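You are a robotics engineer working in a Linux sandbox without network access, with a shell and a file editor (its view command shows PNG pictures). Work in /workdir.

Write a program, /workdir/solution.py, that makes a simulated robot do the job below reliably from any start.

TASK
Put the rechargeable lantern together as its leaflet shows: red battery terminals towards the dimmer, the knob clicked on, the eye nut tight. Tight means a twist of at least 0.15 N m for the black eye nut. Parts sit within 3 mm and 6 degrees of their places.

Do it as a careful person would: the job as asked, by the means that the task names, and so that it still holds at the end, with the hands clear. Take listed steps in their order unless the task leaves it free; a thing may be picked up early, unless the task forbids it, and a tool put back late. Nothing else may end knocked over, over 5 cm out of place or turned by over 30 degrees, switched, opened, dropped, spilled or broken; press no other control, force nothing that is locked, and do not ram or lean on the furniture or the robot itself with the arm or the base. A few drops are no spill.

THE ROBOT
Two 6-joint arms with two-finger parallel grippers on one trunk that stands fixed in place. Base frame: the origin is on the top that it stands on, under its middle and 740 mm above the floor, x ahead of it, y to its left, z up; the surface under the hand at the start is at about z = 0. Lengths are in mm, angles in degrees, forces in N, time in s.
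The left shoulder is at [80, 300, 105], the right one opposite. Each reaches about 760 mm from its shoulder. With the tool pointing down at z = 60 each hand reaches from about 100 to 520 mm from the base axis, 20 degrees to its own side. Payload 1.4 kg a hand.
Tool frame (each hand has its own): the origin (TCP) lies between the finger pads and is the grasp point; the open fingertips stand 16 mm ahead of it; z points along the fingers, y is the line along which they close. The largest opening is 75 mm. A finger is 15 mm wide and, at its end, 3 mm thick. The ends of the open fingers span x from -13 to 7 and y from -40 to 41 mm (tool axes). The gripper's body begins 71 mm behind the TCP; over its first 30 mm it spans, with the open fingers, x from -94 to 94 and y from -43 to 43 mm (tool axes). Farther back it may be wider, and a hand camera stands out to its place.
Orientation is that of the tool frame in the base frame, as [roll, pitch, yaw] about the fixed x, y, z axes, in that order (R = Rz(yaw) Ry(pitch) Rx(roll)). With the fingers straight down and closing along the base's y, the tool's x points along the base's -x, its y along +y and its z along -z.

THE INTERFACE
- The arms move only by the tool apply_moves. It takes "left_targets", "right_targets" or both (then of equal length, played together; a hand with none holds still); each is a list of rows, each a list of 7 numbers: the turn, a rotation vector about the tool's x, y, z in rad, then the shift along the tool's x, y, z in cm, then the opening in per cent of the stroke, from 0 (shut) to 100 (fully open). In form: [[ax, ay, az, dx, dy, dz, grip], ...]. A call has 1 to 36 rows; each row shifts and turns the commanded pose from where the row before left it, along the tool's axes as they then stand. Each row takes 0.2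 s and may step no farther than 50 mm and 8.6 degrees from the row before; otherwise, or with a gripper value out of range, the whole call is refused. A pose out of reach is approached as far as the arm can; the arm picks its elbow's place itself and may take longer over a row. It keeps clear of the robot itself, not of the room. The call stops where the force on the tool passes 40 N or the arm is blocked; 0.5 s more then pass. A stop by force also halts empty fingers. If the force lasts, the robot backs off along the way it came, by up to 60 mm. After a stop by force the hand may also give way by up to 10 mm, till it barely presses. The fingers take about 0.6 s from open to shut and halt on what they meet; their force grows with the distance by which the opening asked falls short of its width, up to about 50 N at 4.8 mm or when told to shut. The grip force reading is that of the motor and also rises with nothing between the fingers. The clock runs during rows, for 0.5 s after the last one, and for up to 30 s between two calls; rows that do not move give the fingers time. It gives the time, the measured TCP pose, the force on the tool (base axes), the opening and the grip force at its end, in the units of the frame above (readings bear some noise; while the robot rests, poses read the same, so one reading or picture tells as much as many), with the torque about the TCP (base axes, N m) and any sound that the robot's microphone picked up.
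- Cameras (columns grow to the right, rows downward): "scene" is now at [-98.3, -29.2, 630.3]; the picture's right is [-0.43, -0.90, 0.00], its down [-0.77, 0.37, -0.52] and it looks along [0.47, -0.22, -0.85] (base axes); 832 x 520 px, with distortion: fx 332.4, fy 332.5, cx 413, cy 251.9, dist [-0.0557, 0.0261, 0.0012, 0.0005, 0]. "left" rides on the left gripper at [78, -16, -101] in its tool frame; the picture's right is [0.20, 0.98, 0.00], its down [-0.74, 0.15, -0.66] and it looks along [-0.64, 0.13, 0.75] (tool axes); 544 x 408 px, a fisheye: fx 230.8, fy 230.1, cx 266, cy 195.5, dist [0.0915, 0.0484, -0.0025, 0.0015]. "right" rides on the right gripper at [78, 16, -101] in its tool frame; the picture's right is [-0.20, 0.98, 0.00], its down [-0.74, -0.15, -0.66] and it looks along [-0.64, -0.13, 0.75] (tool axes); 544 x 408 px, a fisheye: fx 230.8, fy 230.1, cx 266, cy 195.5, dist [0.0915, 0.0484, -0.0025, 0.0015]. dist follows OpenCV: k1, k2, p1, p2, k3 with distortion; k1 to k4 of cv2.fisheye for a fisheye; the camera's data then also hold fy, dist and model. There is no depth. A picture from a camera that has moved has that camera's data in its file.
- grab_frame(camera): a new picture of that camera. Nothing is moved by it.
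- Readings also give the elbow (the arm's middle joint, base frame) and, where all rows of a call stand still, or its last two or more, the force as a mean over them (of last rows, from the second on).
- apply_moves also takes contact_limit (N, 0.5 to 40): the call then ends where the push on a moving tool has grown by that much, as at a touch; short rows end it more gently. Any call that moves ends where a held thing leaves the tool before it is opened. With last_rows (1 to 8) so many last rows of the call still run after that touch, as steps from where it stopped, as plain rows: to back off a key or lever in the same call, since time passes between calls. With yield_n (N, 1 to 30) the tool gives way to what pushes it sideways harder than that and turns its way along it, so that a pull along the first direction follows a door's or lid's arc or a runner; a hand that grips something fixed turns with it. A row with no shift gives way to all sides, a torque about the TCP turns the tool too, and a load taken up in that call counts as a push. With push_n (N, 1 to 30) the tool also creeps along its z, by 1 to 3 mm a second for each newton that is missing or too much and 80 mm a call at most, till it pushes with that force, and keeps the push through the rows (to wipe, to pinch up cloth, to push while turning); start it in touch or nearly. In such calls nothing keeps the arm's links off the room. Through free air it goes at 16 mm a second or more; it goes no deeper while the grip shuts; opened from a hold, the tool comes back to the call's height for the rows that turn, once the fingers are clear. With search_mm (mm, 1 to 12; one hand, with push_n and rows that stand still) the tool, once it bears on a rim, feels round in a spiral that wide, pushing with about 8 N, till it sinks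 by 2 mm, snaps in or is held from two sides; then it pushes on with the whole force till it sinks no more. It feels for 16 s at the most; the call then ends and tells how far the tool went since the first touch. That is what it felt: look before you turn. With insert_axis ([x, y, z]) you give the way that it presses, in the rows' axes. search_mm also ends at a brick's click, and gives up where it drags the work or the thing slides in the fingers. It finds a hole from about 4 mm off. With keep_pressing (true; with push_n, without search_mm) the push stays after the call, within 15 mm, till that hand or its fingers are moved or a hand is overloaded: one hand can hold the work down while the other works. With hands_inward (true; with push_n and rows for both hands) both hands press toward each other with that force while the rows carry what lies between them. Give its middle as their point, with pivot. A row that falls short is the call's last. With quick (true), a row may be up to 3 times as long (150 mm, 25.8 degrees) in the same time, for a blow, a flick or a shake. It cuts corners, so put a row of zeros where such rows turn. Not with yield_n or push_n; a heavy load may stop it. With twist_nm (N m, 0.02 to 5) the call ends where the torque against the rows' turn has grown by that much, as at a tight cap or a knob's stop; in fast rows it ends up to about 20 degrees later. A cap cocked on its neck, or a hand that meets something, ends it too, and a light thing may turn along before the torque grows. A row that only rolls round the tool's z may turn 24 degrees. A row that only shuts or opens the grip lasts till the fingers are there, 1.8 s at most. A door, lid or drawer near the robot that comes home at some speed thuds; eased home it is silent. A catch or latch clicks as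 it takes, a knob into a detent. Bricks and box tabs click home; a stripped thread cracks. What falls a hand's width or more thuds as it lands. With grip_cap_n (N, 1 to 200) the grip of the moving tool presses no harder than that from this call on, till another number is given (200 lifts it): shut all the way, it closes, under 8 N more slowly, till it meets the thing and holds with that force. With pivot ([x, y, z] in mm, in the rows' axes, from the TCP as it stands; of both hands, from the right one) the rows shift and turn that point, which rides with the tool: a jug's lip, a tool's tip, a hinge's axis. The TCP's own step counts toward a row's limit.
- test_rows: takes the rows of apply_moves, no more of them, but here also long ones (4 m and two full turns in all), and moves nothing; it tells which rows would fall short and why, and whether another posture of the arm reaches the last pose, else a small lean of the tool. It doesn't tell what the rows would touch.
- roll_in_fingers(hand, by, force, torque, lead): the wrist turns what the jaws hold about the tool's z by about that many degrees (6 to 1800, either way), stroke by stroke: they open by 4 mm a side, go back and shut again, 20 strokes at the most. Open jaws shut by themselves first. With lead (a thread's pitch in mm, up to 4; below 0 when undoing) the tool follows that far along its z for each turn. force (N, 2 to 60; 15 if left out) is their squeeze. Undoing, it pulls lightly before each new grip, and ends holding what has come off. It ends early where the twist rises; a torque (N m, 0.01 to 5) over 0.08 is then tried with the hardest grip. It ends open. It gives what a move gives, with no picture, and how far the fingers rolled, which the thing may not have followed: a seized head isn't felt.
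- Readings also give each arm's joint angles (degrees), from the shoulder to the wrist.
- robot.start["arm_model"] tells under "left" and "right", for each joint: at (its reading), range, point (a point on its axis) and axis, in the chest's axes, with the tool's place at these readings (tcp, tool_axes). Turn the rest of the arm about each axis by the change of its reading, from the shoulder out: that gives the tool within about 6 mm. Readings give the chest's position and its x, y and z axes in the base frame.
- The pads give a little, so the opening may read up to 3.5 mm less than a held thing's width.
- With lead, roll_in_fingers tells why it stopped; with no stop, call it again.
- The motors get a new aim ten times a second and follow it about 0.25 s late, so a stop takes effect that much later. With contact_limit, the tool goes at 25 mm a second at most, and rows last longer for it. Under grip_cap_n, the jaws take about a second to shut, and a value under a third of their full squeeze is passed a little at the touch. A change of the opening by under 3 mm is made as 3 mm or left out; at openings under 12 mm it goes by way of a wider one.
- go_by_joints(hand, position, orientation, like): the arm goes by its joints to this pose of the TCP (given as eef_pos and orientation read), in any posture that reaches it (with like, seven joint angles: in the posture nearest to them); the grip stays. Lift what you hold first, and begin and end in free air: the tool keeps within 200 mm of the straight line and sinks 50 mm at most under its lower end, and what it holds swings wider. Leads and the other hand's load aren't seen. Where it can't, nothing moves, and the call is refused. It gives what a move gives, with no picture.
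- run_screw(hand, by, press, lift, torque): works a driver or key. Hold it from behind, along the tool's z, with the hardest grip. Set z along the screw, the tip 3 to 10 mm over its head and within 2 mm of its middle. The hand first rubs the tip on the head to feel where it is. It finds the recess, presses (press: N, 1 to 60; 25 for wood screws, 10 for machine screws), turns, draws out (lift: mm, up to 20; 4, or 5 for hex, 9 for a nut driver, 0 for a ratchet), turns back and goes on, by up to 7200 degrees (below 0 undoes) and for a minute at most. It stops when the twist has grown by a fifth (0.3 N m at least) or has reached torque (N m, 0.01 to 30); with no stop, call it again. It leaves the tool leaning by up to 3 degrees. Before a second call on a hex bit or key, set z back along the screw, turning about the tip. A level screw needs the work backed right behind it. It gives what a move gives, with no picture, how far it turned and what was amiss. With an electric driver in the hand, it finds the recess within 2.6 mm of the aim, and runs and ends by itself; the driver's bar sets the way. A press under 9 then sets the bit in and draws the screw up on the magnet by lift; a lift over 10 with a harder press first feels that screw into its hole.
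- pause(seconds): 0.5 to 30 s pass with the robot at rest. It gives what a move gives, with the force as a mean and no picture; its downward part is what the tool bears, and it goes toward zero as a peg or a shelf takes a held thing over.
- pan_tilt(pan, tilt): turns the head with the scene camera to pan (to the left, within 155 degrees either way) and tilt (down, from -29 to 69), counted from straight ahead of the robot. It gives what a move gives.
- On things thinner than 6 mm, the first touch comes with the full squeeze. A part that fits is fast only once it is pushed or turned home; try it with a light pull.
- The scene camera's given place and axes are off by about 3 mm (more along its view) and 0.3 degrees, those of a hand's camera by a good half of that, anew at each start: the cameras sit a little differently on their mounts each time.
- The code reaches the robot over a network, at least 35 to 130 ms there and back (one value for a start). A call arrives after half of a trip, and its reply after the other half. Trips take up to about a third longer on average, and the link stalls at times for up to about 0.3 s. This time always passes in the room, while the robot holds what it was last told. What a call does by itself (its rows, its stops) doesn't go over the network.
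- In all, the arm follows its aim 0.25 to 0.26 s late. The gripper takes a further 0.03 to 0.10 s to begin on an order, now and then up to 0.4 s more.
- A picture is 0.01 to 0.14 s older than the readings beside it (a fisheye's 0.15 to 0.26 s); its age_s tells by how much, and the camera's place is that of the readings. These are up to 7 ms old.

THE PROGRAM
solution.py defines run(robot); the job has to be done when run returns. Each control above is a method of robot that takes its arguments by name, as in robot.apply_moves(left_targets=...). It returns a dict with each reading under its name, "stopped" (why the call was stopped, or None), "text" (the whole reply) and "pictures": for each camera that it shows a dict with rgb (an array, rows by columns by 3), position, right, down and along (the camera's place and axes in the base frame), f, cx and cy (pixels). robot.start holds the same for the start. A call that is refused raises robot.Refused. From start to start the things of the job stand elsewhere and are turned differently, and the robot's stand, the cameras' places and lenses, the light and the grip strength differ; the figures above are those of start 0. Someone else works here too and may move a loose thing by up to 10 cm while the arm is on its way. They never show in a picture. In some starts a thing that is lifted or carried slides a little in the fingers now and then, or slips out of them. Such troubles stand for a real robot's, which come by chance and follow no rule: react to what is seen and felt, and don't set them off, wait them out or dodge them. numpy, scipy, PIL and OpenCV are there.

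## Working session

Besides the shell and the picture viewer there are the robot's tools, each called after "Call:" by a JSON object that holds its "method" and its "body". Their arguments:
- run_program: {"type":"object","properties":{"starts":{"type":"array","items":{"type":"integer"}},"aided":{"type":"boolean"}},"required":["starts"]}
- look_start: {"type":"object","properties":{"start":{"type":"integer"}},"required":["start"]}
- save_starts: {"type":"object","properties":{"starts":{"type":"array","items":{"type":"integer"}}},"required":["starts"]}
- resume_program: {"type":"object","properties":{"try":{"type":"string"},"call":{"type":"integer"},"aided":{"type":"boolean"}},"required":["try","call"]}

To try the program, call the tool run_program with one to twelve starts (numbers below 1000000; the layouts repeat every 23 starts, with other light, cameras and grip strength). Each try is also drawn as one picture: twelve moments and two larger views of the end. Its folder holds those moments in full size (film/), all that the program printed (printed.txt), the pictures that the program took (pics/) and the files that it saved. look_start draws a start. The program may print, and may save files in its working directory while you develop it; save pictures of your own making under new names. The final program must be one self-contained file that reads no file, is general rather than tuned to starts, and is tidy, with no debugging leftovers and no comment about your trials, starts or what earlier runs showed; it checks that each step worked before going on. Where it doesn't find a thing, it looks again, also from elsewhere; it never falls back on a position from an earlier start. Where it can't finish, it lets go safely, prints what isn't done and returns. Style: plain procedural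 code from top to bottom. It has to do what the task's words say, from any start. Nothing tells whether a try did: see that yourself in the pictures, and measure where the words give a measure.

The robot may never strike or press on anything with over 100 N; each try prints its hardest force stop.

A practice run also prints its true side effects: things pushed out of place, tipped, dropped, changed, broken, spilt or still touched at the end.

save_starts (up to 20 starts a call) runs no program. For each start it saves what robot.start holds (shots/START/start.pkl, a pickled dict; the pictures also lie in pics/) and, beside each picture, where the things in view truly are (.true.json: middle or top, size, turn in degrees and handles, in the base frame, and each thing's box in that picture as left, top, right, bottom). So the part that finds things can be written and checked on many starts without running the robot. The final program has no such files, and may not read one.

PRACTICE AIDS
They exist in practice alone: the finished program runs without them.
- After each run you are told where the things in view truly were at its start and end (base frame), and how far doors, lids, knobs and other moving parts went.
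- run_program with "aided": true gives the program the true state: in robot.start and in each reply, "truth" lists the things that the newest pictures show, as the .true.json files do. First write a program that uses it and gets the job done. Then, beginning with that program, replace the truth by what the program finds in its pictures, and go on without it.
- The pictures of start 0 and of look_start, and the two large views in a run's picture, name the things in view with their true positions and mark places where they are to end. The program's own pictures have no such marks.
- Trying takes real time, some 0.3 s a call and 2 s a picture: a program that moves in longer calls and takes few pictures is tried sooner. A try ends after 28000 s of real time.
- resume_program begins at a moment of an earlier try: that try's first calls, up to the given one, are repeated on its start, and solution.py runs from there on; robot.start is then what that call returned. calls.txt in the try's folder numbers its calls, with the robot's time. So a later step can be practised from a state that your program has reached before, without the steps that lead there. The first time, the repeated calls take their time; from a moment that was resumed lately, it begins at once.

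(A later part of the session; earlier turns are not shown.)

```bash
cd /workdir/dev; cat build.py wrap.py exp.py; cat src/00* src/10_geometry.py src/20_shapes.py
```

```text
import glob,sys
src='\n\n'.join(open(f).read() for f in sorted(glob.glob('/workdir/dev/src/*.py')))
open('/workdir/dev/lan.py','w').write(src)
if len(sys.argv)>1:
    extra=''.join('\n\n'+open('/workdir/dev/'+f).read() for f in sys.argv[1:] if f!='final')
    open('/workdir/solution.py','w').write(src+extra)
# ======== development only
import pickle as _pk, time as _tm, traceback as _tb, copy as _cp, os as _os, glob as _gl
np.set_printoptions(precision=2, suppress=True, linewidth=170)
_G = globals(); _D = {'n': 0, 'depth': 0, 't0': _tm.time()}; _CALLS = []; _SNAPS = []
_LOG = open('log.txt', 'w')
def _say(*a):
    _LOG.write(f"[{_D['n']:4d}] " + ' ' * _D['depth'] + ' '.join(str(x) for x in a) + '\n'); _LOG.flush()
_STATE = ('arms', 'things', 'room', 'table_shades', 'mistakes', 'covariance')
def _state(): return _cp.deepcopy({k: _G[k] for k in _STATE})
def _restore(s):
    for k in _STATE:
        if isinstance(_G[k], dict): _G[k].clear(); _G[k].update(s[k])
        else: _G[k][:] = s[k]
class _Proxy:
    def __init__(s, r): s._r = r; s.start = r.start; s.Refused = r.Refused
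    def __getattr__(s, k):
        def f(**kw):
            pre = _state() if k == 'grab_frame' else None
            r = getattr(s._r, k)(**kw); _D['n'] += 1
            c = {a: b for a, b in r.items() if a != 'pictures'}
            if pre: c['pic'] = {a: b for a, b in r['pictures'][kw['camera']].items() if a != 'rgb'}; c['state'] = pre
            _CALLS.append((_D['n'], k, kw, c))
            if r.get('truth'): _D['truth'] = r['truth']
            for l in r.get('text', '').split('\n'):
                if ':' not in l[:45] or 'sound' in l or 'heard' in l or ('stop' in l and 'so far' not in l) or 'reach' in l:
                    if k != 'grab_frame' and l.strip(): _say('!!', l[:230])
            return r
        return f
def _short(x):
    if isinstance(x, dict) and 'rgb' in x: return x['camera']
    if isinstance(x, dict) and 'quality' in x: return f"q{x['quality']:.2f} s{x['surprise']:.0f}"
    if isinstance(x, np.ndarray) and x.shape == (4, 4): return f"<{x[0,3]:.1f},{x[1,3]:.1f},{x[2,3]:.1f},{heading(x):.0f}>"
    if isinstance(x, np.ndarray): return str(x.round().astype(int).tolist()) if x.size < 8 else '..'
    if isinstance(x, (list, tuple)): return '(' + ','.join(_short(y) for y in x[:6]) + ')'
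    if isinstance(x, (float, np.floating)): return f'{x:.1f}'
    return str(x)[:60]
def _trace(name, enter=True, after=None):
    f = _G[name]
    def g(*a, **k):
        head = name + _short(a) + (str(k) if k else '')
        if enter: _say(head, f"t={_tm.process_time():.0f}"); _D['depth'] += 1
        try: r = f(*a, **k)
        except Trouble as e: _say('TROUBLE in', name, e); raise
        finally: _D['depth'] -= enter
        extra = after(r, *a, **k) if after else ''
        if extra is not None and (not enter or r is not None or extra): _say(*([] if enter else [head]), '->', _short(r), extra)
        return r
    _G[name] = g
def _sd(n): return np.sqrt(np.diag(covariance)[SLOTS[n]])
def _thing(r, v, n, *a, **k): return f"{_D.pop('fit', '')} {untwist(things[n]['pose'])[:3] if things[n]['on'] else _short(things[n]['pose'])}" + (f" tilt {np.degrees(things[n]['pose'][:2, 2])}" if things[n]['on'] == 'base' else '')
def _fit(r, v, n, *a):
    _D['fit'] = _D.get('fit', '') + ' ' + _short(r) + (f" d{r['change'][SLOTS[n]]}" if r and things[n]['on'] in HANDS else '')
def _match(r, v, *a):
    if v['camera'] != 'scene': _D['fit'] = f'm{r[0]:.2f}'
def _err(r, h, T, *a, **k): return f'err {(true_tool(h) - T)[:3, 3]} {untwist(inv(T) @ true_tool(h))[3:]}'
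for _n in ('survey', 'park', 'pick', 'check_hold', 'approach_seat', 'feel_in', 'seat', 'release', 'put_down', 'install', 'look', 'click_on', 'tighten', 'verify', 'move_base', 'recover'):
    if _n in _G: _trace(_n)
_trace('examine', True, lambda r, h, n: f"errors {arms[h]['errors'][:6]} {arms[h]['errors'][12:]}")
_trace('plan_part', True, lambda r, *a: f"tilt {TILTS[r[1][1]]}")
for _n in ('sight', 'refine'): _trace(_n, False, _thing)
_trace('fit', False, _fit); _trace('match', False, _match)
_trace('settle', False, _err); _trace('sink', False, _err)
_trace('travel', False, lambda r, h, q: f'miss {true_joints(h) - q}')
_trace('set_gap', False, lambda r, h, g, **k: f"gap {arms[h]['gap']} force {link['reply'][h + '_grasp_force']}")
_install = install
def install(name, *a):
    _SNAPS.append((_D['n'], name, _state())); _install(name, *a)
_run = run
def _main(robot): _run(robot)
def run(robot):
    try: _main(_Proxy(robot))
    except Exception as e: _say(_tb.format_exc()); print('EXC', repr(e))
    _pk.dump(dict(calls=_CALLS, snaps=_SNAPS, end=_state(), start={k: v for k, v in robot.start.items() if k != 'pictures'}), open('dev.pkl', 'wb'))
    print('placed', len(parts_on('base')), 'cpu', round(_tm.process_time()), 'real', round(_tm.time() - _D['t0']))
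def _main(robot):
    prepare(robot)
    for name in list(PARTS)[1:4]: install(name)
"""Puts the rechargeable lantern together in the order of its leaflet.

The head camera finds the parts.  The hand cameras then fit each part's shape to its picture, which also
calibrates the arms.  Every part is picked, measured in the fingers, felt into its seat and checked there.
Lengths are in mm and angles in degrees; a pose is a 4 x 4 matrix in the base frame.
"""
import cv2
import numpy as np
from numpy.linalg import inv, norm
from scipy.linalg import block_diag
from scipy.ndimage import gaussian_filter1d, minimum_filter
from scipy.spatial.transform import Rotation


class Trouble(Exception):
    """A step did not work out."""


# ---------------------------------------------------------------- poses and arms

X, Y, Z = 0, 1, 2
HANDS = ("right", "left")
SIDE = {"right": 1, "left": -1}
JOINT_LOW = np.array([-148., -88, 2, -88, 2, -118])
JOINT_HIGH = np.array([173., 118, 175, 88, 178, 118])


def shift(x=0., y=0., z=0.):
    place = np.stack(np.broadcast_arrays(x, y, z), -1)
    pose = np.tile(np.eye(4), place.shape[:-1] + (1, 1))
    pose[..., :3, 3] = place
    return pose


def turn(axis, degrees):
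    angle = np.radians(degrees)
    pose = np.tile(np.eye(4), np.shape(angle) + (1, 1))
    i, j = (axis + 1) % 3, (axis + 2) % 3
    pose[..., i, i] = pose[..., j, j] = np.cos(angle)
    pose[..., j, i], pose[..., i, j] = np.sin(angle), -np.sin(angle)
    return pose


def twist(six):
    """The pose made of a shift and a rotation vector."""
    six = np.asarray(six, float)
    pose = shift(six[..., 0], six[..., 1], six[..., 2])
    turns = Rotation.from_rotvec(six[..., 3:].reshape(-1, 3), degrees=True).as_matrix()
    pose[..., :3, :3] = turns.reshape(six.shape[:-1] + (3, 3))
    return pose


def untwist(pose):
    turns = Rotation.from_matrix(pose[..., :3, :3].reshape(-1, 3, 3)).as_rotvec(degrees=True)
    return np.concatenate([pose[..., :3, 3], turns.reshape(pose.shape[:-2] + (3,))], -1)


def moved(pose, points):
    return points @ np.swapaxes(pose[..., :3, :3], -1, -2) + pose[..., None, :3, 3]


def grid(*axes):
    return np.stack(np.meshgrid(*axes, indexing="ij"), -1).reshape(-1, len(axes))


def ramp(value, zero, one):
    return np.clip((value - zero) / (one - zero), 0, 1)


def heading(pose):
    return np.degrees(np.arctan2(pose[1, 0], pose[0, 0]))


def shoulder(hand):
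    return np.array([60., -300 * SIDE[hand], 105])


def link_poses(hand, joints):
    """The frames of upper arm, forearm, wrist and tool."""
    q, side = np.moveaxis(joints, -1, 0), SIDE[hand]
    upper = shift(*shoulder(hand)) @ turn(Z, side * q[0]) @ shift(x=20) @ turn(Y, q[1])
    fore = upper @ shift(z=264) @ turn(Y, q[2])
    wrist = fore @ shift(-60, 0, 245) @ turn(Y, q[3])
    tool = wrist @ shift(z=74) @ turn(X, side * (q[4] - 90)) @ turn(Z, side * q[5]) @ shift(44, 0, 166.3)
    return upper, fore, wrist, tool


def tool_pose(hand, joints):
    return link_poses(hand, joints)[-1]


def arm_joints(hand, tool):
    """The joint angles that give these tool poses; beyond reach the elbow comes out below its range."""
    side = SIDE[hand]
    wrist = (tool @ shift(-44, 0, -166.3))[..., :3, 3] - shoulder(hand)
    swing = np.degrees(np.arctan2(wrist[..., 1], wrist[..., 0]))
    local = turn(Z, -swing) @ tool
    pitch = (np.arctan2(local[..., 0, 2], local[..., 2, 2]) + .6) % (2 * np.pi) - .6
    out = norm(wrist[..., :2], axis=-1) - 20 - 74 * np.sin(pitch)
    up = wrist[..., 2] - 74 * np.cos(pitch)
    fore = np.hypot(60, 245)
    cosine = (out ** 2 + up ** 2 - 264 ** 2 - fore ** 2) / (2 * 264 * fore)
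    bend = np.where(cosine < .985, np.arccos(cosine.clip(-1, 1)), -1)
    lean = np.degrees(np.arctan2(out, up) - np.arctan2(fore * np.sin(bend), 264 + fore * np.cos(bend)))
    elbow = np.degrees(bend + np.arctan2(60, 245))
    sway = np.degrees(np.arcsin(-local[..., 1, 2].clip(-1, 1)))
    roll = np.degrees(np.arctan2(local[..., 1, 0], local[..., 1, 1]))
    return np.stack([side * swing, lean, elbow, np.degrees(pitch) - lean - elbow, 90 + side * sway, side * roll], -1)


def joint_room(joints):
    return np.minimum(joints - JOINT_LOW, JOINT_HIGH - joints).min(-1)


def pointing_down(yaw, tilt):
    """The tool with its camera towards yaw; a tilt above 0 raises the camera's side."""
    return turn(Z, np.add(yaw, 180)) @ turn(Y, np.add(tilt, 180))
# ---------------------------------------------------------------- shapes of the parts and of the hand

# Each paint is a colour class and a brightness.  "blank" gives no edges; "finger" is the robot's own.
PAINTS = {
    "table": ("table", 100), "red": ("red", 90), "dark red": ("red", 50), "mid red": ("red", 65),
    "blue": ("blue", 90), "dark blue": ("blue", 55), "yellow": ("yellow", 140), "ochre": ("yellow", 100),
    "white": ("white", 205), "steel": ("steel", 120), "black": ("black", 25), "green": ("green", 70),
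    "glass": ("glass", 120), "rim": ("glass", 150), "hole": ("hole", 20),
    "blank": ("blank", 0), "finger": ("finger", 50)}
PAINT = {name: index for index, name in enumerate(PAINTS)}
COLOUR = np.array([colour for colour, _ in PAINTS.values()])
BRIGHTNESS = np.array([brightness for _, brightness in PAINTS.values()])

# Cross sections of a finger: z, then its span in x and in y from the pad.
FINGER = np.array([(-72, -94, 8, 3, 26), (-46, -46, 8, 2, 25), (-12, -18, 7.5, 0, 9), (16, -3, 7.5, 0, 3)])


def loft(rings, paints):
    """The quadrangles that join each ring of points to the next, and their paints."""
    rings = np.array(rings, float)
    ahead = np.roll(rings, -1, 1)
    faces = np.stack([rings[:-1], ahead[:-1], ahead[1:], rings[1:]], 2)
    return faces.reshape(-1, 4, 3), np.repeat([PAINT[paint] for paint in paints], rings.shape[1])


def lathe(start, *steps, at=(0, 0), sides=40):
    """A turned shape, from (radius, z) along steps of (paint, radius, z)."""
    angle = np.arange(sides) * 2 * np.pi / sides
    circle = np.c_[np.cos(angle), np.sin(angle)]
    rings = [np.c_[circle * r + at, np.full(sides, z)] for r, z in [start] + [step[1:] for step in steps]]
    return loft(rings, [step[0] for step in steps])


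def oblong(x0, x1, y0, y1, z):
    return [(x0, y0, z), (x1, y0, z), (x1, y1, z), (x0, y1, z)]


def block(x, y, half_x, half_y, start, *steps):
    """Like lathe for oblongs; the radius counts from their outline, and None closes the face."""
    rings = [oblong(x, x, y, y, z) if r is None else oblong(x - half_x - r, x + half_x + r, y - half_y - r, y + half_y + r, z)
             for r, z in [start] + [step[1:] for step in steps]]
    return loft(rings, [step[0] for step in steps])


def join(*pieces):
    return np.concatenate([piece[0] for piece in pieces]), np.concatenate([piece[1] for piece in pieces])


def posed(pose, piece):
    return moved(pose, piece[0].reshape(-1, 3)).reshape(-1, 4, 3), piece[1]


def with_seams(piece):
    """Adds the rows (face, side, face beyond that side) that edges are drawn from."""
    corners, open_sides, seams = np.round(piece[0] * 50).astype(int).tolist(), {}, []
    for face, side in np.ndindex(len(corners), 4):
        a, b = tuple(corners[face][side]), tuple(corners[face][(side + 1) % 4])
        if a != b and (b, a) in open_sides:
            other, other_side = open_sides[b, a]
            seams += [(face, side, other), (other, other_side, face)]
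        open_sides[a, b] = face, side
    return piece[0], piece[1], np.array(seams)


def spot(x, y, z, radius, paint):
    return lathe((radius, z - .1), (paint, radius, z + .1), (paint, 0, z + .1), at=(x, y), sides=16)


def patch(x, y, z, half_x, half_y, paint):
    return block(x, y, half_x, half_y, (0, z - .1), (paint, 0, z + .1), (paint, None, z + .1))


def pocket(x, y, half_x, half_y):
    return block(x, y, half_x, half_y, (2.2, 3), ("dark red", 2.2, 13), ("red", 0, 13), ("dark red", 0, 3))


def hand_shape(gap):
    pieces = [block(-43, 0, 51, 43, (None, -92), ("finger", 0, -92), ("finger", 0, -62), ("finger", None, -62))]
    for side in (1, -1):
        rings = [oblong(x0 - 1.5, x1 + 1.5, *sorted(side * (gap / 2 + np.array([y0 - .6, y1 + 1]))), z)
                 for z, x0, x1, y0, y1 in FINGER]
        pieces.append(loft(rings + [[np.mean(rings[-1], 0)] * 4], ["finger"] * 4))
    return join(*pieces)


def hand_balls(hand, gap):
    """Rows of (x, y, z, radius) that fill the gripper and its camera."""
    balls = [(x, y, -76, 15) for x in (-80, -56, -31, -6) for y in (-30, -10, 10, 30)]
    balls += [(-44, 0, z, 31) for z in (-108, -140, -170)]
    balls += [(x, SIDE[hand] * (x + 44) * .135, -116, 11) for x in (-4, 11, 26, 41, 56)]
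    balls.append((84, SIDE[hand] * 17, -108, 21))
    for z, count in ((14.5, 3), (6, 3), (-5, 3), (-18, 3), (-34, 3), (-52, 3), (-66, 4)):
        x0, x1, y0, y1 = (np.interp(z, FINGER[:, 0], column) for column in FINGER.T[1:])
        radius = (y1 - y0) / 2
        balls += [(x, side * (gap / 2 + y0 + radius), z, radius)
                  for x in np.linspace(x0 + radius, x1 - radius, count) for side in (1, -1)]
    return np.array(balls, float)


ROD_TOP = 158.5
SHAPES = {
    "base": lathe((0, 0), ("dark red", 58, 0), ("dark red", 58, 22.4), ("dark red", 54.3, 22.4), ("dark red", 54.3, 27),
                  ("red", 52, 27), ("dark red", 52, 3), ("mid red", 6, 3), ("mid red", 6, 9), ("mid red", 2.9, 9),
                  ("steel", 2.9, ROD_TOP), ("steel", 0, ROD_TOP)),
    "battery": join(block(0, 0, 11, 25, (None, 0), ("dark blue", 0, 0), ("dark blue", 0, 34), ("blue", None, 34)),
                    patch(0, -17, 34.2, 8, 6, "red"), patch(0, 17, 34.2, 8, 6, "black")),
    "dimmer": join(block(0, 0, 15, 8, (None, 0), ("black", 0, 0), ("black", 0, 25), ("green", None, 25)),
                   lathe((6.9, 25), ("steel", 6.9, 34), ("steel", 3, 34), ("steel", 3, 54), ("steel", 0, 54), sides=20)),
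    "deck": lathe((0, 0), ("dark red", 58, 0), ("dark red", 58, 24), ("red", 13.5, 24), ("dark red", 13.5, 35),
                  ("red", 3.4, 35), ("hole", 0, 35)),
    "knob": lathe((0, 0), ("ochre", 8.4, 0), ("ochre", 8.4, 15), ("yellow", 0, 15), sides=24),
    "reflector": lathe((14.4, 0), ("blank", 22, 0), ("blank", 22, 7.5), ("steel", 14.4, 13), ("blank", 14.4, 0)),
    "column": lathe((0, 0), ("white", 11.3, 0), ("white", 11.3, 64), ("white", 3.4, 64), ("blank", 0, 64), sides=28),
    "globe": lathe((22.6, 0), ("glass", 25, 0), ("glass", 25, 84), ("rim", 22.6, 84), ("glass", 22.6, 0)),
    "hood": lathe((0, 0), ("dark red", 22, 0), ("dark red", 22, 5), ("dark red", 40, 5), ("dark red", 40, 7.5),
                  ("red", 14, 17), ("dark red", 14, 27), ("red", 3.6, 27), ("hole", 0, 27)),
    "nut": join(lathe((0, 0), ("black", 14, 0), ("black", 14, 15), ("black", 0, 15), sides=28),
                lathe((0, 15), ("blank", 9, 19), ("blank", 10, 26), ("blank", 0, 32), sides=8)),
    "leaflet": loft([[(0, 0, 0)] * 4, oblong(-210, 210, -96, 45, 0), oblong(-210, 210, 38, 45, 265), [(0, 42, 265)] * 4],
                    ["blank"] * 3)}
# What shows the turn of the two round parts that have one: more shape, and marks as (class, x, y, z).
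DETAILS = {
    "base": join(pocket(0, -38, 16.25, 9.1), *[piece for x in (26, -26) for piece in (
        pocket(x, 3, 12.35, 26.3), patch(x, -11.4, 3, 4.45, .8, "white"), patch(x, -11.4, 3.05, .8, 4.45, "white"))]),
    "deck": spot(0, -38, 24, 3.6, "hole")}
MARKS = {"base": [("pale", 26, -11.4, 3), ("pale", -26, -11.4, 3)],
         "deck": [("hole", 0, -38, 24), ("pale", 0, -51, 24)]}

# The room a kind takes up, as upright solids: (half x, half y, rounding, wall thickness, height).
FULL = 1e4
BULK = {
    "base": [(0, 0, 58, 6, 27), (0, 0, 52, FULL, 13), (0, 0, 3, FULL, ROD_TOP)],
    "battery": [(11, 25, 0, FULL, 35)],
    "dimmer": [(15, 8, 0, FULL, 25), (0, 0, 7, FULL, 34), (0, 0, 3, FULL, 54)],
    "deck": [(0, 0, 58, FULL, 24), (0, 0, 27.6, 2, 27), (0, 0, 13.5, FULL, 35)],
    "knob": [(0, 0, 8.5, FULL, 15)],
    "reflector": [(0, 0, 22, FULL, 13)],
    "column": [(0, 0, 12, FULL, 64)],
    "globe": [(0, 0, 25, FULL, 84)],
    "hood": [(0, 0, 40, FULL, 9), (0, 0, 26, FULL, 14), (0, 0, 14, FULL, 27)],
    "nut": [(0, 0, 14, FULL, 15), (0, 0, 10, FULL, 31)]}
# The parts in the leaflet's order: kind, main colour and seat on the base.  The dimmer sits towards -y,
# and so does a battery's red terminal.
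PARTS = {
    "base": ("base", "red", (0, 0, 0)),
    "first battery": ("battery", "blue", (26, 3, 3)),
    "second battery": ("battery", "blue", (-26, 3, 3)),
    "dimmer": ("dimmer", "dark", (0, -38, 3)),
    "deck": ("deck", "red", (0, 0, 22)),
    "knob": ("knob", "yellow", (0, -38, 47)),
    "reflector": ("reflector", "steel", (0, 0, 46)),
    "column": ("column", "white", (0, 0, 57)),
    "globe": ("globe", "glass", (0, 0, 46)),
    "hood": ("hood", "red", (0, 0, 125)),
    "nut": ("nut", "black", (0, 0, 152))}
KIND = {name: part[0] for name, part in PARTS.items()}
MAIN_COLOUR = {name: part[1] for name, part in PARTS.items()}
SEAT = {name: shift(*part[2]) for name, part in PARTS.items()}
RADIUS = {name: np.hypot(*BULK[kind][0][:2]) + BULK[kind][0][2] for name, kind in KIND.items()}
HEIGHT = {name: max(solid[4] for solid in BULK[kind]) for name, kind in KIND.items()}
PLAIN = {kind: with_seams(shape) for kind, shape in SHAPES.items()}
DETAILED = {kind: with_seams(join(SHAPES[kind], detail)) for kind, detail in DETAILS.items()}cat: 'src/00*': No such file or directory
```

```bash
cd /workdir/dev; cat src/30_pictures.py src/40_estimate.py src/50_room.py
```

```text
# ---------------------------------------------------------------- pictures

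table_shades = {}


def pixels(view, points):
    """Where points in the camera's frame fall in its picture."""
    x, y, z = np.moveaxis(points, -1, 0)
    k = view["dist"]
    if view["model"] == "fisheye":
        off = np.hypot(x, y) + 1e-9
        angle = np.arctan2(off, z)
        scale = angle * np.polyval([*k[3::-1], 1], np.minimum(angle, 1.5) ** 2) / off
        u, v = x * scale, y * scale
    else:
        x, y = x / np.maximum(z, 1), y / np.maximum(z, 1)
        r2 = np.minimum(x * x + y * y, 3)
        scale = 1 + r2 * (k[0] + r2 * (k[1] + r2 * k[4])) + 2 * (k[2] * y + k[3] * x).clip(-.01, .01)
        u, v = x * scale + k[3] * r2, y * scale + k[2] * r2
    return np.stack([u * view["f"] + view["cx"], v * view["fy"] + view["cy"]], -1)


def rays(view, uv):
    """The unit rays through these pixels, in the camera's frame."""
    focal, centre = np.array([view["f"], view["fy"]]), np.array([view["cx"], view["cy"]])
    flat = (uv - centre) / focal
    if view["model"] == "fisheye":
        off = norm(flat, axis=-1, keepdims=True) + 1e-9
        angles = np.linspace(0, 1.5, 300)
        angle = np.interp(off, angles * np.polyval([*view["dist"][3::-1], 1], angles ** 2), angles)
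        return np.concatenate([np.sin(angle) * flat / off, np.cos(angle)], -1)
    ray = np.concatenate([flat, np.ones_like(flat[..., :1])], -1)
    for _ in range(5):
        ray[..., :2] += (uv - pixels(view, ray * 100)) / focal
    return ray / norm(ray, axis=-1, keepdims=True)


def sample(image, uv):
    """The image at these pixels, and 0 beyond its border."""
    flat = np.float32(uv).reshape(-1, 2).clip(-9, 9999)
    padded = np.resize(flat, (len(flat) // 1000 + 1, 1000, 2))
    values = cv2.remap(image, padded, None, cv2.INTER_LINEAR)
    return values.reshape((-1,) + image.shape[2:])[:len(flat)].reshape(uv.shape[:-1] + image.shape[2:])


def colour_classes(camera, rgb):
    """How much each pixel is of each colour, whatever the light; the green table is the grey card."""
    image = rgb.astype(np.float32)
    bare = image[(image[..., 1] > image[..., 0] * 1.1 + 3) & (image[..., 1] > image[..., 2] * 1.1 + 3)]
    shades = table_shades.setdefault(camera, [])
    shades.append(np.r_[np.median(bare, 0) * len(bare), len(bare)] if len(bare) else np.r_[100, 127, 97, 1])
    total = np.sum(shades, 0)
    image *= np.float32([100, 127, 97] / total[:3] * total[3])
    r, g, b = cv2.GaussianBlur(image, (0, 0), .6).transpose(2, 0, 1)
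    warm, sunny, light = (r - g) / (r + g + 12), (g - b) / (g + b + 12), (r + g + b) / 3
    red = ramp(warm, .08, .3) * ramp(sunny, .5, .3)
    yellow = ramp(sunny, .22, .42) * ramp(warm, -.06, .02) * ramp(warm, .45, .3) * ramp(light, 35, 55)
    blue = ramp(sunny, 0, -.18) * ramp(warm, 0, -.1) * ramp(light, 12, 25)
    table = ramp((sunny - warm) / 2, .045, .095) * (1 - yellow)
    plain = (1 - red) * (1 - blue) * (1 - yellow)
    black = ramp(light, 75, 45) * plain * np.maximum(1 - table, ramp(light, 45, 30))
    green = ramp(-warm, .13, .24) * ramp(sunny, .08, .16) * ramp(light, 20, 35)
    return {
        "image": image, "red": red, "yellow": yellow, "blue": blue, "table": table, "steel": plain * (1 - table),
        "black": black, "green": green, "dark": np.maximum(black, green),
        "white": ramp(light, 85, 150) * (1 - red) * (1 - table) * (1 - blue),
        "glass": ramp(sunny, .115, .07) * ramp(light, 60, 90) * (1 - red) * (1 - blue),
        "hole": ramp(r / (cv2.blur(r, (15, 15)) + 5), .7, .35),
        "pale": ramp(g - cv2.blur(g, (15, 15)), 5, 50)}


def normals(faces):
    return np.cross(faces[:, 2] - faces[:, 0], faces[:, 3] - faces[:, 1])


def cast(faces, directions):
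    """The nearest face that each ray from the origin meets (or -1), and its distance."""
    normal = normals(faces)
    offset = (normal * faces[:, 0]).sum(1)
    facing = np.flatnonzero(offset < 0)
    walls = np.float32(np.cross(faces[facing], np.roll(faces[facing], -1, 1)))
    within = np.ones((len(directions), len(facing)), bool)
    for side in range(4):
        within &= np.float32(directions) @ walls[:, side].T <= 0
    ray, hit = np.nonzero(within)
    hit = facing[hit]
    distance = offset[hit] / np.minimum((normal[hit] * directions[ray]).sum(1), -1e-9)
    order = np.argsort(-distance)
    face, depth = np.full(len(directions), -1), np.full(len(directions), np.inf)
    face[ray[order]], depth[ray[order]] = hit[order], distance[order]
    return face, depth


def stencil(view, shape, pose):
    """Points of a shape that the camera sees, by colour class, and points just round its outline."""
    faces, paint = posed(inv(view["pose"]) @ pose, shape)
    uv = pixels(view, faces.reshape(-1, 3))
    low, high = uv.min(0), uv.max(0)
    pad = 2 + .14 * (high - low)
    directions = rays(view, grid(*np.linspace(low - pad, high + pad, 36).T))
    face, depth = cast(faces, directions)
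    beside, near = (minimum_filter(depth.reshape(36, 36), size).ravel() for size in (3, 7))
    colour = np.where(face >= 0, COLOUR[paint[face]], np.where(np.isinf(beside) & np.isfinite(near), "around", "blank"))
    points = moved(view["pose"], directions * np.where(face >= 0, depth, np.minimum(near, 1e4))[:, None])
    return {name: points[colour == name] for name in sorted(set(colour) - {"blank", "hole"})}


def likeness(view, groups, main_colour, shifts):
    """How well a stencil agrees with the picture at each of these shifts, from 0 to 1."""
    inside, total, around, shown = 0, 1e-9, 0, 1
    for colour, points in groups.items():
        weight = len(points) ** .5
        points = points[np.linspace(0, len(points) - 1, min(len(points), int(6 + 2 * weight))).astype(int)]
        uv = pixels(view, moved(inv(view["pose"]), points + shifts[:, None]))
        clear = sample(view["clear"], uv)
        seen = clear.sum(1) + 1e-9
        if colour == "around":
            fits = (1 - sample(view[main_colour], uv)) * (.6 + .4 * sample(view["table"], uv))
            around = (fits * clear).sum(1) / seen
        else:
            inside += weight * (sample(view[colour], uv) * clear).sum(1) / len(points)
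            total += weight * seen / len(points)
        if colour in ("around", main_colour):
            shown = shown * ramp(seen / len(points), .15, .6)
    return inside / total * around * shown + np.zeros(len(shifts))


def match(view, shape, main_colour, pose, reach, step, turns=(0,), taken=()):
    """The best likeness of a shape on the table within reach of a pose, and the pose that gives it."""
    best = (-1, pose)
    for _ in range(3):
        line = np.arange(-int(reach / step), int(reach / step) + 1) * step
        shifts = grid(line, line, [0])
        shifts = shifts[norm(shifts, axis=1) <= reach + 1e-6]
        free = np.ones(len(shifts))
        for place, room in taken:
            free *= norm((pose[:3, 3] + shifts - place)[:, :2], axis=1) > room
        best = (-1, pose)
        for degrees in turns:
            turned = shift(*pose[:3, 3]) @ turn(Z, degrees) @ shift(*-pose[:3, 3]) @ pose
            scores = likeness(view, stencil(view, shape, turned), main_colour, shifts) * free
            if scores.max() > best[0]:
                best = scores.max(), shift(*shifts[scores.argmax()]) @ turned
        if best[0] < .15:
            break
        pose, reach, step = best[1], 1.5 * step, step / 2
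        if len(turns) > 1:
            turns = np.array([-.5, 0, .5]) * (turns[1] - turns[0])
    return best


def outline(view, shape, local, others):
    """Points along the edges of a shape that should show, with the paints on their two sides."""
    faces, paint = posed(local, shape)
    facing = (normals(faces) * faces[:, 0]).sum(1) < 0
    face, side, beyond = shape[2].T
    keep = facing[face] & (~facing[beyond] | (paint[face] > paint[beyond])) | facing[face] & (paint[beyond] == PAINT["blank"])
    keep &= paint[face] != PAINT["blank"]
    face, side = face[keep], side[keep]
    a, b = faces[face, side], faces[face, (side + 1) % 4]
    lengths = norm(pixels(view, a) - pixels(view, b), axis=1).clip(1e-6, 300)
    ends = np.r_[0, np.cumsum(lengths)]
    along = np.arange(.5, ends[-1], max(1.5, ends[-1] / 350))
    edge = np.searchsorted(ends, along) - 1
    points = a[edge] + (b - a)[edge] * ((along - ends[edge]) / lengths[edge])[:, None]
    uv = pixels(view, points)
    tangent = pixels(view, points + (b - a)[edge] * 1e-3) - uv
    outward = tangent[:, ::-1] * [-1, 1] / (norm(tangent, axis=1, keepdims=True) + 1e-12)
    all_faces, all_paint = join((faces, paint), *others)
    hit, depth = cast(all_faces, rays(view, np.concatenate([uv + off * outward for off in (-.3, .3, -1.2, 1.2)])))
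    hit, depth = hit.reshape(4, -1), depth.reshape(4, -1)
    sides = np.append(all_paint, PAINT["table"])[hit]
    keep = (abs(depth[0] - norm(points, axis=1)) < 3) & (sides[0] == paint[face[edge]]) & (sides[0] != sides[1])
    keep &= (sides[2] == sides[0]) & (sides[3] == sides[1]) & (sides[1] != PAINT["finger"])
    keep &= (uv > 5).all(1) & (uv < np.array(view["rgb"].shape[1::-1]) - 6).all(1) & (points[:, Z] > .3 * norm(points, axis=1))
    rim = (hit[1] < 0) | (hit[1] >= len(faces))
    return moved(inv(local), points[keep]), outward[keep], sides[:2, keep], rim[keep]


def find_edges(view, uv, outward, sides, reach):
    """How far out from each point its edge lies in the picture, in pixels, and how sure that is."""
    offsets = np.arange(-reach - 4, reach + 4.1, .5)
    lines = uv[:, None] + offsets[:, None] * outward[:, None]
    lines = np.stack([lines + across * (outward[:, ::-1] * [-1, 1])[:, None] for across in (-1, 0, 1)])
    rgb, row = sample(view["image"], lines).mean(0), np.arange(len(uv))
    inner, outer = COLOUR[sides]
    profile = np.zeros(rgb.shape[:2])
    for colour in sorted((set(inner) | set(outer)) - {"table", "blank"}):
        profile += sample(view[colour], lines).mean(0) * (1. * (inner == colour) - (outer == colour))[:, None]
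    shaded = inner == outer
    profile[shaded] = (rgb.mean(2) * np.sign(BRIGHTNESS[sides[0]] - BRIGHTNESS[sides[1]])[:, None] / 90)[shaded]
    fall = -gaussian_filter1d(profile, 1.6, order=1, mode="nearest")
    fall *= (fall >= np.roll(fall, 1, 1)) & (fall > np.roll(fall, -1, 1)) & (abs(offsets) <= reach + .5)
    at = np.argmax(fall * np.exp(-.5 * (offsets / reach) ** 2), 1).clip(7, len(offsets) - 8)
    sure = ramp(fall[row, at], .012, .07) * np.where(shaded, .3, 1)
    contrast = rgb[row, at - 4] - rgb[row, at + 4]
    fall = -gaussian_filter1d((rgb * contrast[:, None]).sum(2), 1.2, order=1, mode="nearest")
    at += np.argmax(fall[row[:, None], at[:, None] + np.arange(-3, 4)], 1) - 3
    before, peak, after = (fall[row, at + step] for step in (-1, 0, 1))
    return offsets[at] + np.clip(.25 * (before - after) / np.minimum(before - 2 * peak + after, -1e-6), -.5, .5), sure
# ---------------------------------------------------------------- where the parts and the hands truly are

# One Kalman filter holds each part's pose error and each arm's errors: six steady joint offsets,
# six that change with the posture, and the camera's place on the hand.
SLOTS = {hand: np.arange(18) + 18 * index for index, hand in enumerate(HANDS)}
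SLOTS.update({name: np.arange(6) + 36 + 6 * index for index, name in enumerate(PARTS)})
UNKNOWNS = 36 + 6 * len(PARTS)
POSTURE_SPREAD = .2
ARM_SPREAD = np.r_[[2.] * 6, [POSTURE_SPREAD] * 6, [1.8] * 3, [.25] * 3]

covariance = np.zeros((UNKNOWNS, UNKNOWNS))
arms = {}    # per hand: read joints, finger gap, errors, camera mount, command
things = {}  # per part: what it is on (a hand, the base, or None for the table), its pose on that, if its turn is known


def located(name, change=np.zeros(UNKNOWNS)):
    """The pose of a part, or of a hand as its camera has it, with the unknowns changed by so much."""
    own = change[..., SLOTS[name]]
    if name in HANDS:
        errors = arms[name]["errors"] + own
        return tool_pose(name, arms[name]["joints"] + errors[..., :6] + errors[..., 6:12]) @ twist(errors[..., 12:])
    pose, parent = things[name]["pose"] @ twist(own), things[name]["on"]
    return located(parent, change) @ pose if parent else pose


def offsets(hand):
    return arms[hand]["errors"][:6] + arms[hand]["errors"][6:12]


def true_joints(hand):
    return arms[hand]["joints"] + offsets(hand)


def true_tool(hand):
    return tool_pose(hand, true_joints(hand))


def note_joints(hand, tool):
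    """Takes a new reading; the offsets that depend on the posture fade as the arm travels."""
    joints, slots = arm_joints(hand, tool), SLOTS[hand][6:12]
    kept = np.exp(-max(0, abs(joints - arms[hand]["joints"]).max() - .1) / 60)
    arms[hand]["joints"] = joints
    arms[hand]["errors"][6:12] *= kept
    covariance[slots] *= kept
    covariance[:, slots] *= kept
    covariance[slots, slots] += POSTURE_SPREAD ** 2 * (1 - kept ** 2)


def doubt(name, spread):
    covariance[SLOTS[name], SLOTS[name]] += np.square(spread)


def assume(name, parent, pose, spread):
    """Starts a part's estimate anew."""
    things[name] = {"turn known": False, **things.get(name, {}), "on": parent, "pose": pose}
    covariance[SLOTS[name]] = covariance[:, SLOTS[name]] = 0
    doubt(name, spread)


def assume_on_table(name, pose, spread, turn_spread):
    up = abs(pose[Z, :3])
    assume(name, None, pose, np.r_[spread * (1 - up) + .1, turn_spread * up + .1])


def parts_on(parent):
    return [name for name, thing in things.items() if thing["on"] == parent]


def shape_of(name):
    return DETAILED[KIND[name]] if KIND[name] in DETAILED and things[name]["turn known"] else PLAIN[KIND[name]]


def whole_shape(name):
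    return join(PLAIN[KIND[name]], *[posed(things[part]["pose"], PLAIN[KIND[part]]) for part in parts_on(name)])


def middle(name):
    return moved(located(name), np.array([[0, 0, min(HEIGHT[name], 60) / 2]]))[0]


def camera_pose(picture):
    return np.r_[np.c_[picture["right"], picture["down"], picture["along"], picture["position"]], [[0, 0, 0, 1]]]


def hand_view(hand, picture):
    """A hand camera's picture with its colour classes, and where neither fingers nor load hide the scene."""
    mount = arms[hand]["mount"]
    note_joints(hand, camera_pose(picture) @ inv(mount))
    view = {**picture, **colour_classes(hand, picture["rgb"]), "camera": hand, "pose": located(hand) @ mount}
    view["hand"] = posed(inv(view["pose"]) @ true_tool(hand), hand_shape(arms[hand]["gap"]))
    load = [posed(inv(view["pose"]) @ located(name), whole_shape(name)) for name in parts_on(hand)]
    height, width = view["rgb"].shape[:2]
    lattice = grid(np.arange(height // 4) * 4 + 1.5, np.arange(width // 4) * 4 + 1.5)[:, ::-1]
    clear = cast(join(view["hand"], *load)[0], rays(view, lattice))[0] < 0
    view["clear"] = cv2.resize(np.float32(clear).reshape(height // 4, -1), (width, height))
    return view


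def neighbours(view, name):
    """The shapes, in the camera's frame, that may hide a part or show behind it."""
    def cone(part):
        centre = moved(inv(view["pose"]) @ located(part), np.array([[0, 0, HEIGHT[part] / 2]]))[0]
        return centre / norm(centre), np.arcsin(min(1, np.hypot(RADIUS[part], HEIGHT[part] / 2) / norm(centre)))

    axis, width = cone(name)
    near = [part for part in things if part != name and np.arccos(min(1, cone(part)[0] @ axis)) < width + cone(part)[1]]
    return [view["hand"]] + [posed(inv(view["pose"]) @ located(part), PLAIN[KIND[part]]) for part in near]


def expected(view, name, change):
    """A part's pose in the camera's frame, how that follows the unknowns, and its covariance."""
    changes = change + np.r_[np.zeros((1, UNKNOWNS)), 1e-3 * np.eye(UNKNOWNS)]
    local = inv(located(view["camera"], changes) @ arms[view["camera"]]["mount"]) @ located(name, changes)
    slope = untwist(inv(local[0]) @ local[1:]).T / 1e-3
    ray = inv(local[0])[:3, 3]
    size = max(RADIUS[name], HEIGHT[name] / 2)
    shape_error = block_diag(np.eye(3) * (.1 + norm(ray) / 1500) ** 2 + np.outer(ray, ray) * (.15 / size) ** 2,
                             np.eye(3) * (.1 + 12 / size) ** 2)
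    return local[0], slope, slope @ covariance @ slope.T + shape_error


def fit(view, name, guess, reach):
    """Draws a part's edges onto the picture's, from a guess in the camera's frame; None if too few show."""
    shape, others = shape_of(name), neighbours(view, name)
    local, change, bias = guess, np.zeros(UNKNOWNS), 0
    nudges = twist(1e-3 * np.eye(6))
    for reach in np.geomspace(reach, 1.5, 3 + int(reach / 2.5)):
        pose, slope, spread = expected(view, name, change)
        ahead = slope @ change + untwist(inv(pose) @ local)
        points, outward, sides, rim = outline(view, shape, local, others)
        if len(points) < 12:
            return None
        uv = pixels(view, moved(local, points))
        off, sure = find_edges(view, uv, outward, sides, reach)
        rows = np.c_[((pixels(view, moved(local @ nudges, points)) - uv) * outward).sum(2).T / 1e-3, rim]
        prior, step = block_diag(inv(spread), 1 / .25 ** 2), np.r_[np.zeros(6), bias]
        for width in np.geomspace(reach, max(.5, reach / 3), 6):
            weight = sure / (1 + ((off - rows @ step) / width) ** 2) ** 2 / max(.6, width / 2) ** 2
            knowledge = rows.T @ (rows * weight[:, None]) + prior
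            step = np.linalg.solve(knowledge, rows.T @ (off * weight) - prior @ np.r_[ahead, 0])
        local, bias, ahead = local @ twist(step[:6]), step[6], ahead + step[:6]
        gain = covariance @ slope.T @ inv(spread)
        change = gain @ ahead
    plain = COLOUR[sides[0]] != COLOUR[sides[1]]
    agrees = (abs(off - rows @ step) < 1) & (sure > .25)
    return {"local": local, "change": change, "learnt": gain @ (spread - inv(knowledge)[:6, :6]) @ gain.T,
            "surprise": ahead @ inv(spread) @ ahead, "quality": (agrees & plain).sum() / (plain.sum() + 6)}


def accept(view, result):
    covariance[:] -= (result["learnt"] + result["learnt"].T) / 2
    for hand in HANDS:
        arms[hand]["errors"] += result["change"][SLOTS[hand]]
    for name, thing in things.items():
        thing["pose"] = thing["pose"] @ twist(result["change"][SLOTS[name]])
    view["pose"] = located(view["camera"]) @ arms[view["camera"]]["mount"]


def marked_turn(view, name, local):
    """By how much a round part must turn for its marks to lie where they show, or None."""
    turns, score = np.arange(-180, 180, 1.5), 0
    for colour, *place in MARKS[KIND[name]]:
        uv = pixels(view, moved(local @ turn(Z, turns), place + grid([-2, 0, 2], [-2, 0, 2], [0])))
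        score = score + (sample(view[colour], uv) * sample(view["clear"], uv)).mean(1) ** .5
    best = score.argmax()
    rival = score[abs((turns - turns[best] + 180) % 360 - 180) > 20].max()
    return turns[best] if score[best] > max(.9, rival + .2) else None


def taken_places(name):
    return [(located(part)[:3, 3], .8 * RADIUS[part]) for part in parts_on(None) if part != name and "seen" in things[part]]


def sight(view, name, far=False):
    """Finds a part on the table in a hand's picture, near its expected place or far round it."""
    local, _, spread = expected(view, name, np.zeros(UNKNOWNS))
    reach = 130 if far else 4 + 3 * np.sqrt(np.trace(spread[:3, :3]))
    boxy = KIND[name] in ("battery", "dimmer")
    turns = (0,) if not boxy else np.arange(0, 360, 20) if far or not things[name]["turn known"] else (-8, 0, 8)
    step = max(1.5, min(RADIUS[name] / 5, reach / 3), reach / 28)
    score, pose = match(view, whole_shape(name), MAIN_COLOUR[name], located(name), reach, step, turns, taken_places(name))
    if score < .3:
        return False
    guess, before = inv(view["pose"]) @ pose, (dict(things[name]), covariance.copy())
    pixel_reach = np.clip(3 + np.radians(np.sqrt(np.trace(spread[3:, 3:]))) * HEIGHT[name] * view["f"] / norm(local[:3, 3]), 4, 16)
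    if far or boxy and not things[name]["turn known"]:
        assume_on_table(name, pose, 15, 10)
        things[name]["turn known"] = boxy
    result = fit(view, name, guess, pixel_reach)
    if result and result["surprise"] > 30:
        assume_on_table(name, pose, 15, 10)
        result = fit(view, name, guess, pixel_reach)
    if result and KIND[name] in MARKS and not parts_on(name):
        degrees = marked_turn(view, name, result["local"])
        if degrees is not None and (abs(degrees) > 4 or not things[name]["turn known"]):
            assume_on_table(name, things[name]["pose"] @ turn(Z, degrees), 4 + norm((pose - located(name))[:3, 3]), 5)
            things[name]["turn known"] = True
            result = fit(view, name, result["local"] @ turn(Z, degrees), 3)
    if not result or result["quality"] < .5 or result["surprise"] > 40:
        things[name], covariance[:] = before
        return False
    accept(view, result)
    things[name]["seen"] = True
    return True


def refine(view, name, reach=4):
    """Fits a part that is held or already in place, from where it is expected."""
    result = fit(view, name, inv(view["pose"]) @ located(name), reach)
    if not result or result["quality"] < .45 or result["surprise"] > 30:
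        return False
    accept(view, result)
    return True


def in_view(view, name):
    centre = moved(inv(view["pose"]), middle(name)[None])
    return norm(centre) < 360 and centre[0, Z] > .55 * norm(centre) and sample(view["clear"], pixels(view, centre))[0] > .5
# ---------------------------------------------------------------- the room and how near an arm comes to it

# A solid stands upright: (x, y, heading, half x, half y, rounding, wall thickness, height, rise of its top along y).
ROBOT_SOLIDS = [(0, 0, 0, 0, 0, 58, FULL, 30, 0), (0, 0, 0, 0, 0, 52, FULL, 120, 0), (-85, 0, 90, 24, 110, 0, FULL, 430, 3),
                (60, 300, 0, 37, 101, 0, FULL, 22, 0), (60, -300, 0, 37, 101, 0, FULL, 22, 0),
                (66, 300, 0, 0, 0, 58, FULL, 150, 0), (66, -300, 0, 0, 0, 58, FULL, 150, 0)]
LINK_BALLS = [np.array([(0, 0, z, r) for z, r in ((60, 42), (115, 42), (170, 45), (220, 50), (264, 55))], float),
              np.array([(x, 0, z, r) for x, z, r in ((-45, 45, 50), (-60, 100, 40), (-60, 150, 38), (-60, 200, 38))], float),
              np.array([(0, 0, 0, 42), (0, 0, 74, 38)], float)]
ARM_BALLS = sum(len(balls) for balls in LINK_BALLS)

room = {}  # the table's pose and half sizes, the leaflets' poses, the wall and leaflets as solids, and unknown things


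def part_solids(name, pose):
    if pose[Z, Z] > .9:
        return [(*pose[:2, 3], heading(pose), *bulk[:4], pose[Z, 3] + bulk[4], 0) for bulk in BULK[KIND[name]]]
    corners = moved(pose, SHAPES[KIND[name]][0].reshape(-1, 3))
    centre, size, angle = cv2.minAreaRect(np.float32(corners[:, :2]))
    return [(*centre, angle, size[0] / 2, size[1] / 2, 0, FULL, corners[:, Z].max(), 0)]


def obstacles(*but):
    """The solids of the room and of all the parts that are neither held nor named."""
    standing = parts_on(None) + (parts_on("base") if "base" in parts_on(None) else [])
    parts = [solid for name in standing if name not in but for solid in part_solids(name, located(name))]
    return ROBOT_SOLIDS + room["fixed"] + room["clutter"] + parts


def distance(points, solids):
    """How far each point is from the nearest of the solids."""
    nearest, points = np.full(points.shape[:-1], 1e3, np.float32), np.float32(points)
    low, high = points.reshape(-1, 3).min(0) - 60, points.reshape(-1, 3).max(0) + 60
    for x, y, angle, half_x, half_y, rounding, wall, height, rise in np.array(solids, float).tolist():
        size = np.hypot(half_x, half_y) + rounding
        if x + size < low[X] or x - size > high[X] or y + size < low[Y] or y - size > high[Y]:
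            continue
        cos, sin = float(np.cos(np.radians(angle))), float(np.sin(np.radians(angle)))
        dx, dy = points[..., X] - x, points[..., Y] - y
        along = dy * cos - dx * sin
        a, b = abs(dx * cos + dy * sin) - half_x, abs(along) - half_y
        side = np.sqrt(np.maximum(a, 0) ** 2 + np.maximum(b, 0) ** 2) + np.minimum(np.maximum(a, b), 0) - rounding
        side = np.maximum(side, -side - wall)
        above = (points[..., Z] - height - rise * along) / (1 + rise * rise) ** .5
        outside = np.sqrt(np.maximum(side, 0) ** 2 + np.maximum(above, 0) ** 2)
        nearest = np.minimum(nearest, outside + np.minimum(np.maximum(side, above), 0))
    return nearest


def body_balls(hand, joints, gap, load=np.zeros((0, 4))):
    """The centres and radii of the balls that fill an arm: first its links, then its hand and load."""
    sets = LINK_BALLS + [np.r_[hand_balls(hand, gap), load]]
    centres = [moved(pose, balls[:, :3]) for pose, balls in zip(link_poses(hand, joints), sets)]
    return np.concatenate(centres, -2), np.concatenate(sets)[:, 3]


def load_balls(name, grip):
    """Balls that fill a part held at this pose in the tool's frame."""
    half_x, half_y, rounding = BULK[KIND[name]][0][:3]
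    radius = min(12, max(rounding, min(half_x, half_y)))
    angle = np.radians(np.arange(0, 360, 30 if rounding > 30 else 90) + 45)
    ring = np.c_[np.cos(angle), np.sin(angle)]
    ring = np.sign(ring) * (np.array([half_x, half_y]) - radius * .7) if half_x else ring * (rounding - radius)
    heights = np.arange(radius * .8, max(BULK[KIND[name]][0][4] - radius / 2, radius), 1.5 * radius)
    centres = moved(grip, np.array([(*place, z) for place in ring for z in heights]))
    return np.c_[centres, np.full(len(centres), radius)]


def other_hand(hand):
    return HANDS[1 - HANDS.index(hand)]


def arm_solids(hand):
    """An idle arm as upright solids that the other one must keep out of."""
    centres, radii = body_balls(hand, true_joints(hand), arms[hand]["gap"])
    return [(x, y, 0, 0, 0, r + 15, FULL, z + r, 0) for (x, y, z), r in zip(centres, radii) if r > 14]


def clearance(hand, joints, gap, solids, load=np.zeros((0, 4))):
    """How near these postures come to the solids or to the arm itself, and how low the hand gets."""
    centres, radii = body_balls(hand, joints, gap, load)
    near = (distance(centres[..., 3:, :], solids) - radii[3:]).min(-1)
    bulky = ARM_BALLS + np.flatnonzero(radii[ARM_BALLS:] > 11.5)
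    apart = norm(centres[..., bulky, None, :] - centres[..., None, :8, :], axis=-1) - radii[bulky, None] - radii[:8]
    return np.minimum(near, apart.min((-1, -2))), (centres[..., Z] - radii - 4 * (radii > 14))[..., ARM_BALLS:].min(-1)


def table_margin(points):
    return (room["half"] - abs(moved(inv(room["table"]), points)[..., :2])).min(-1)
```

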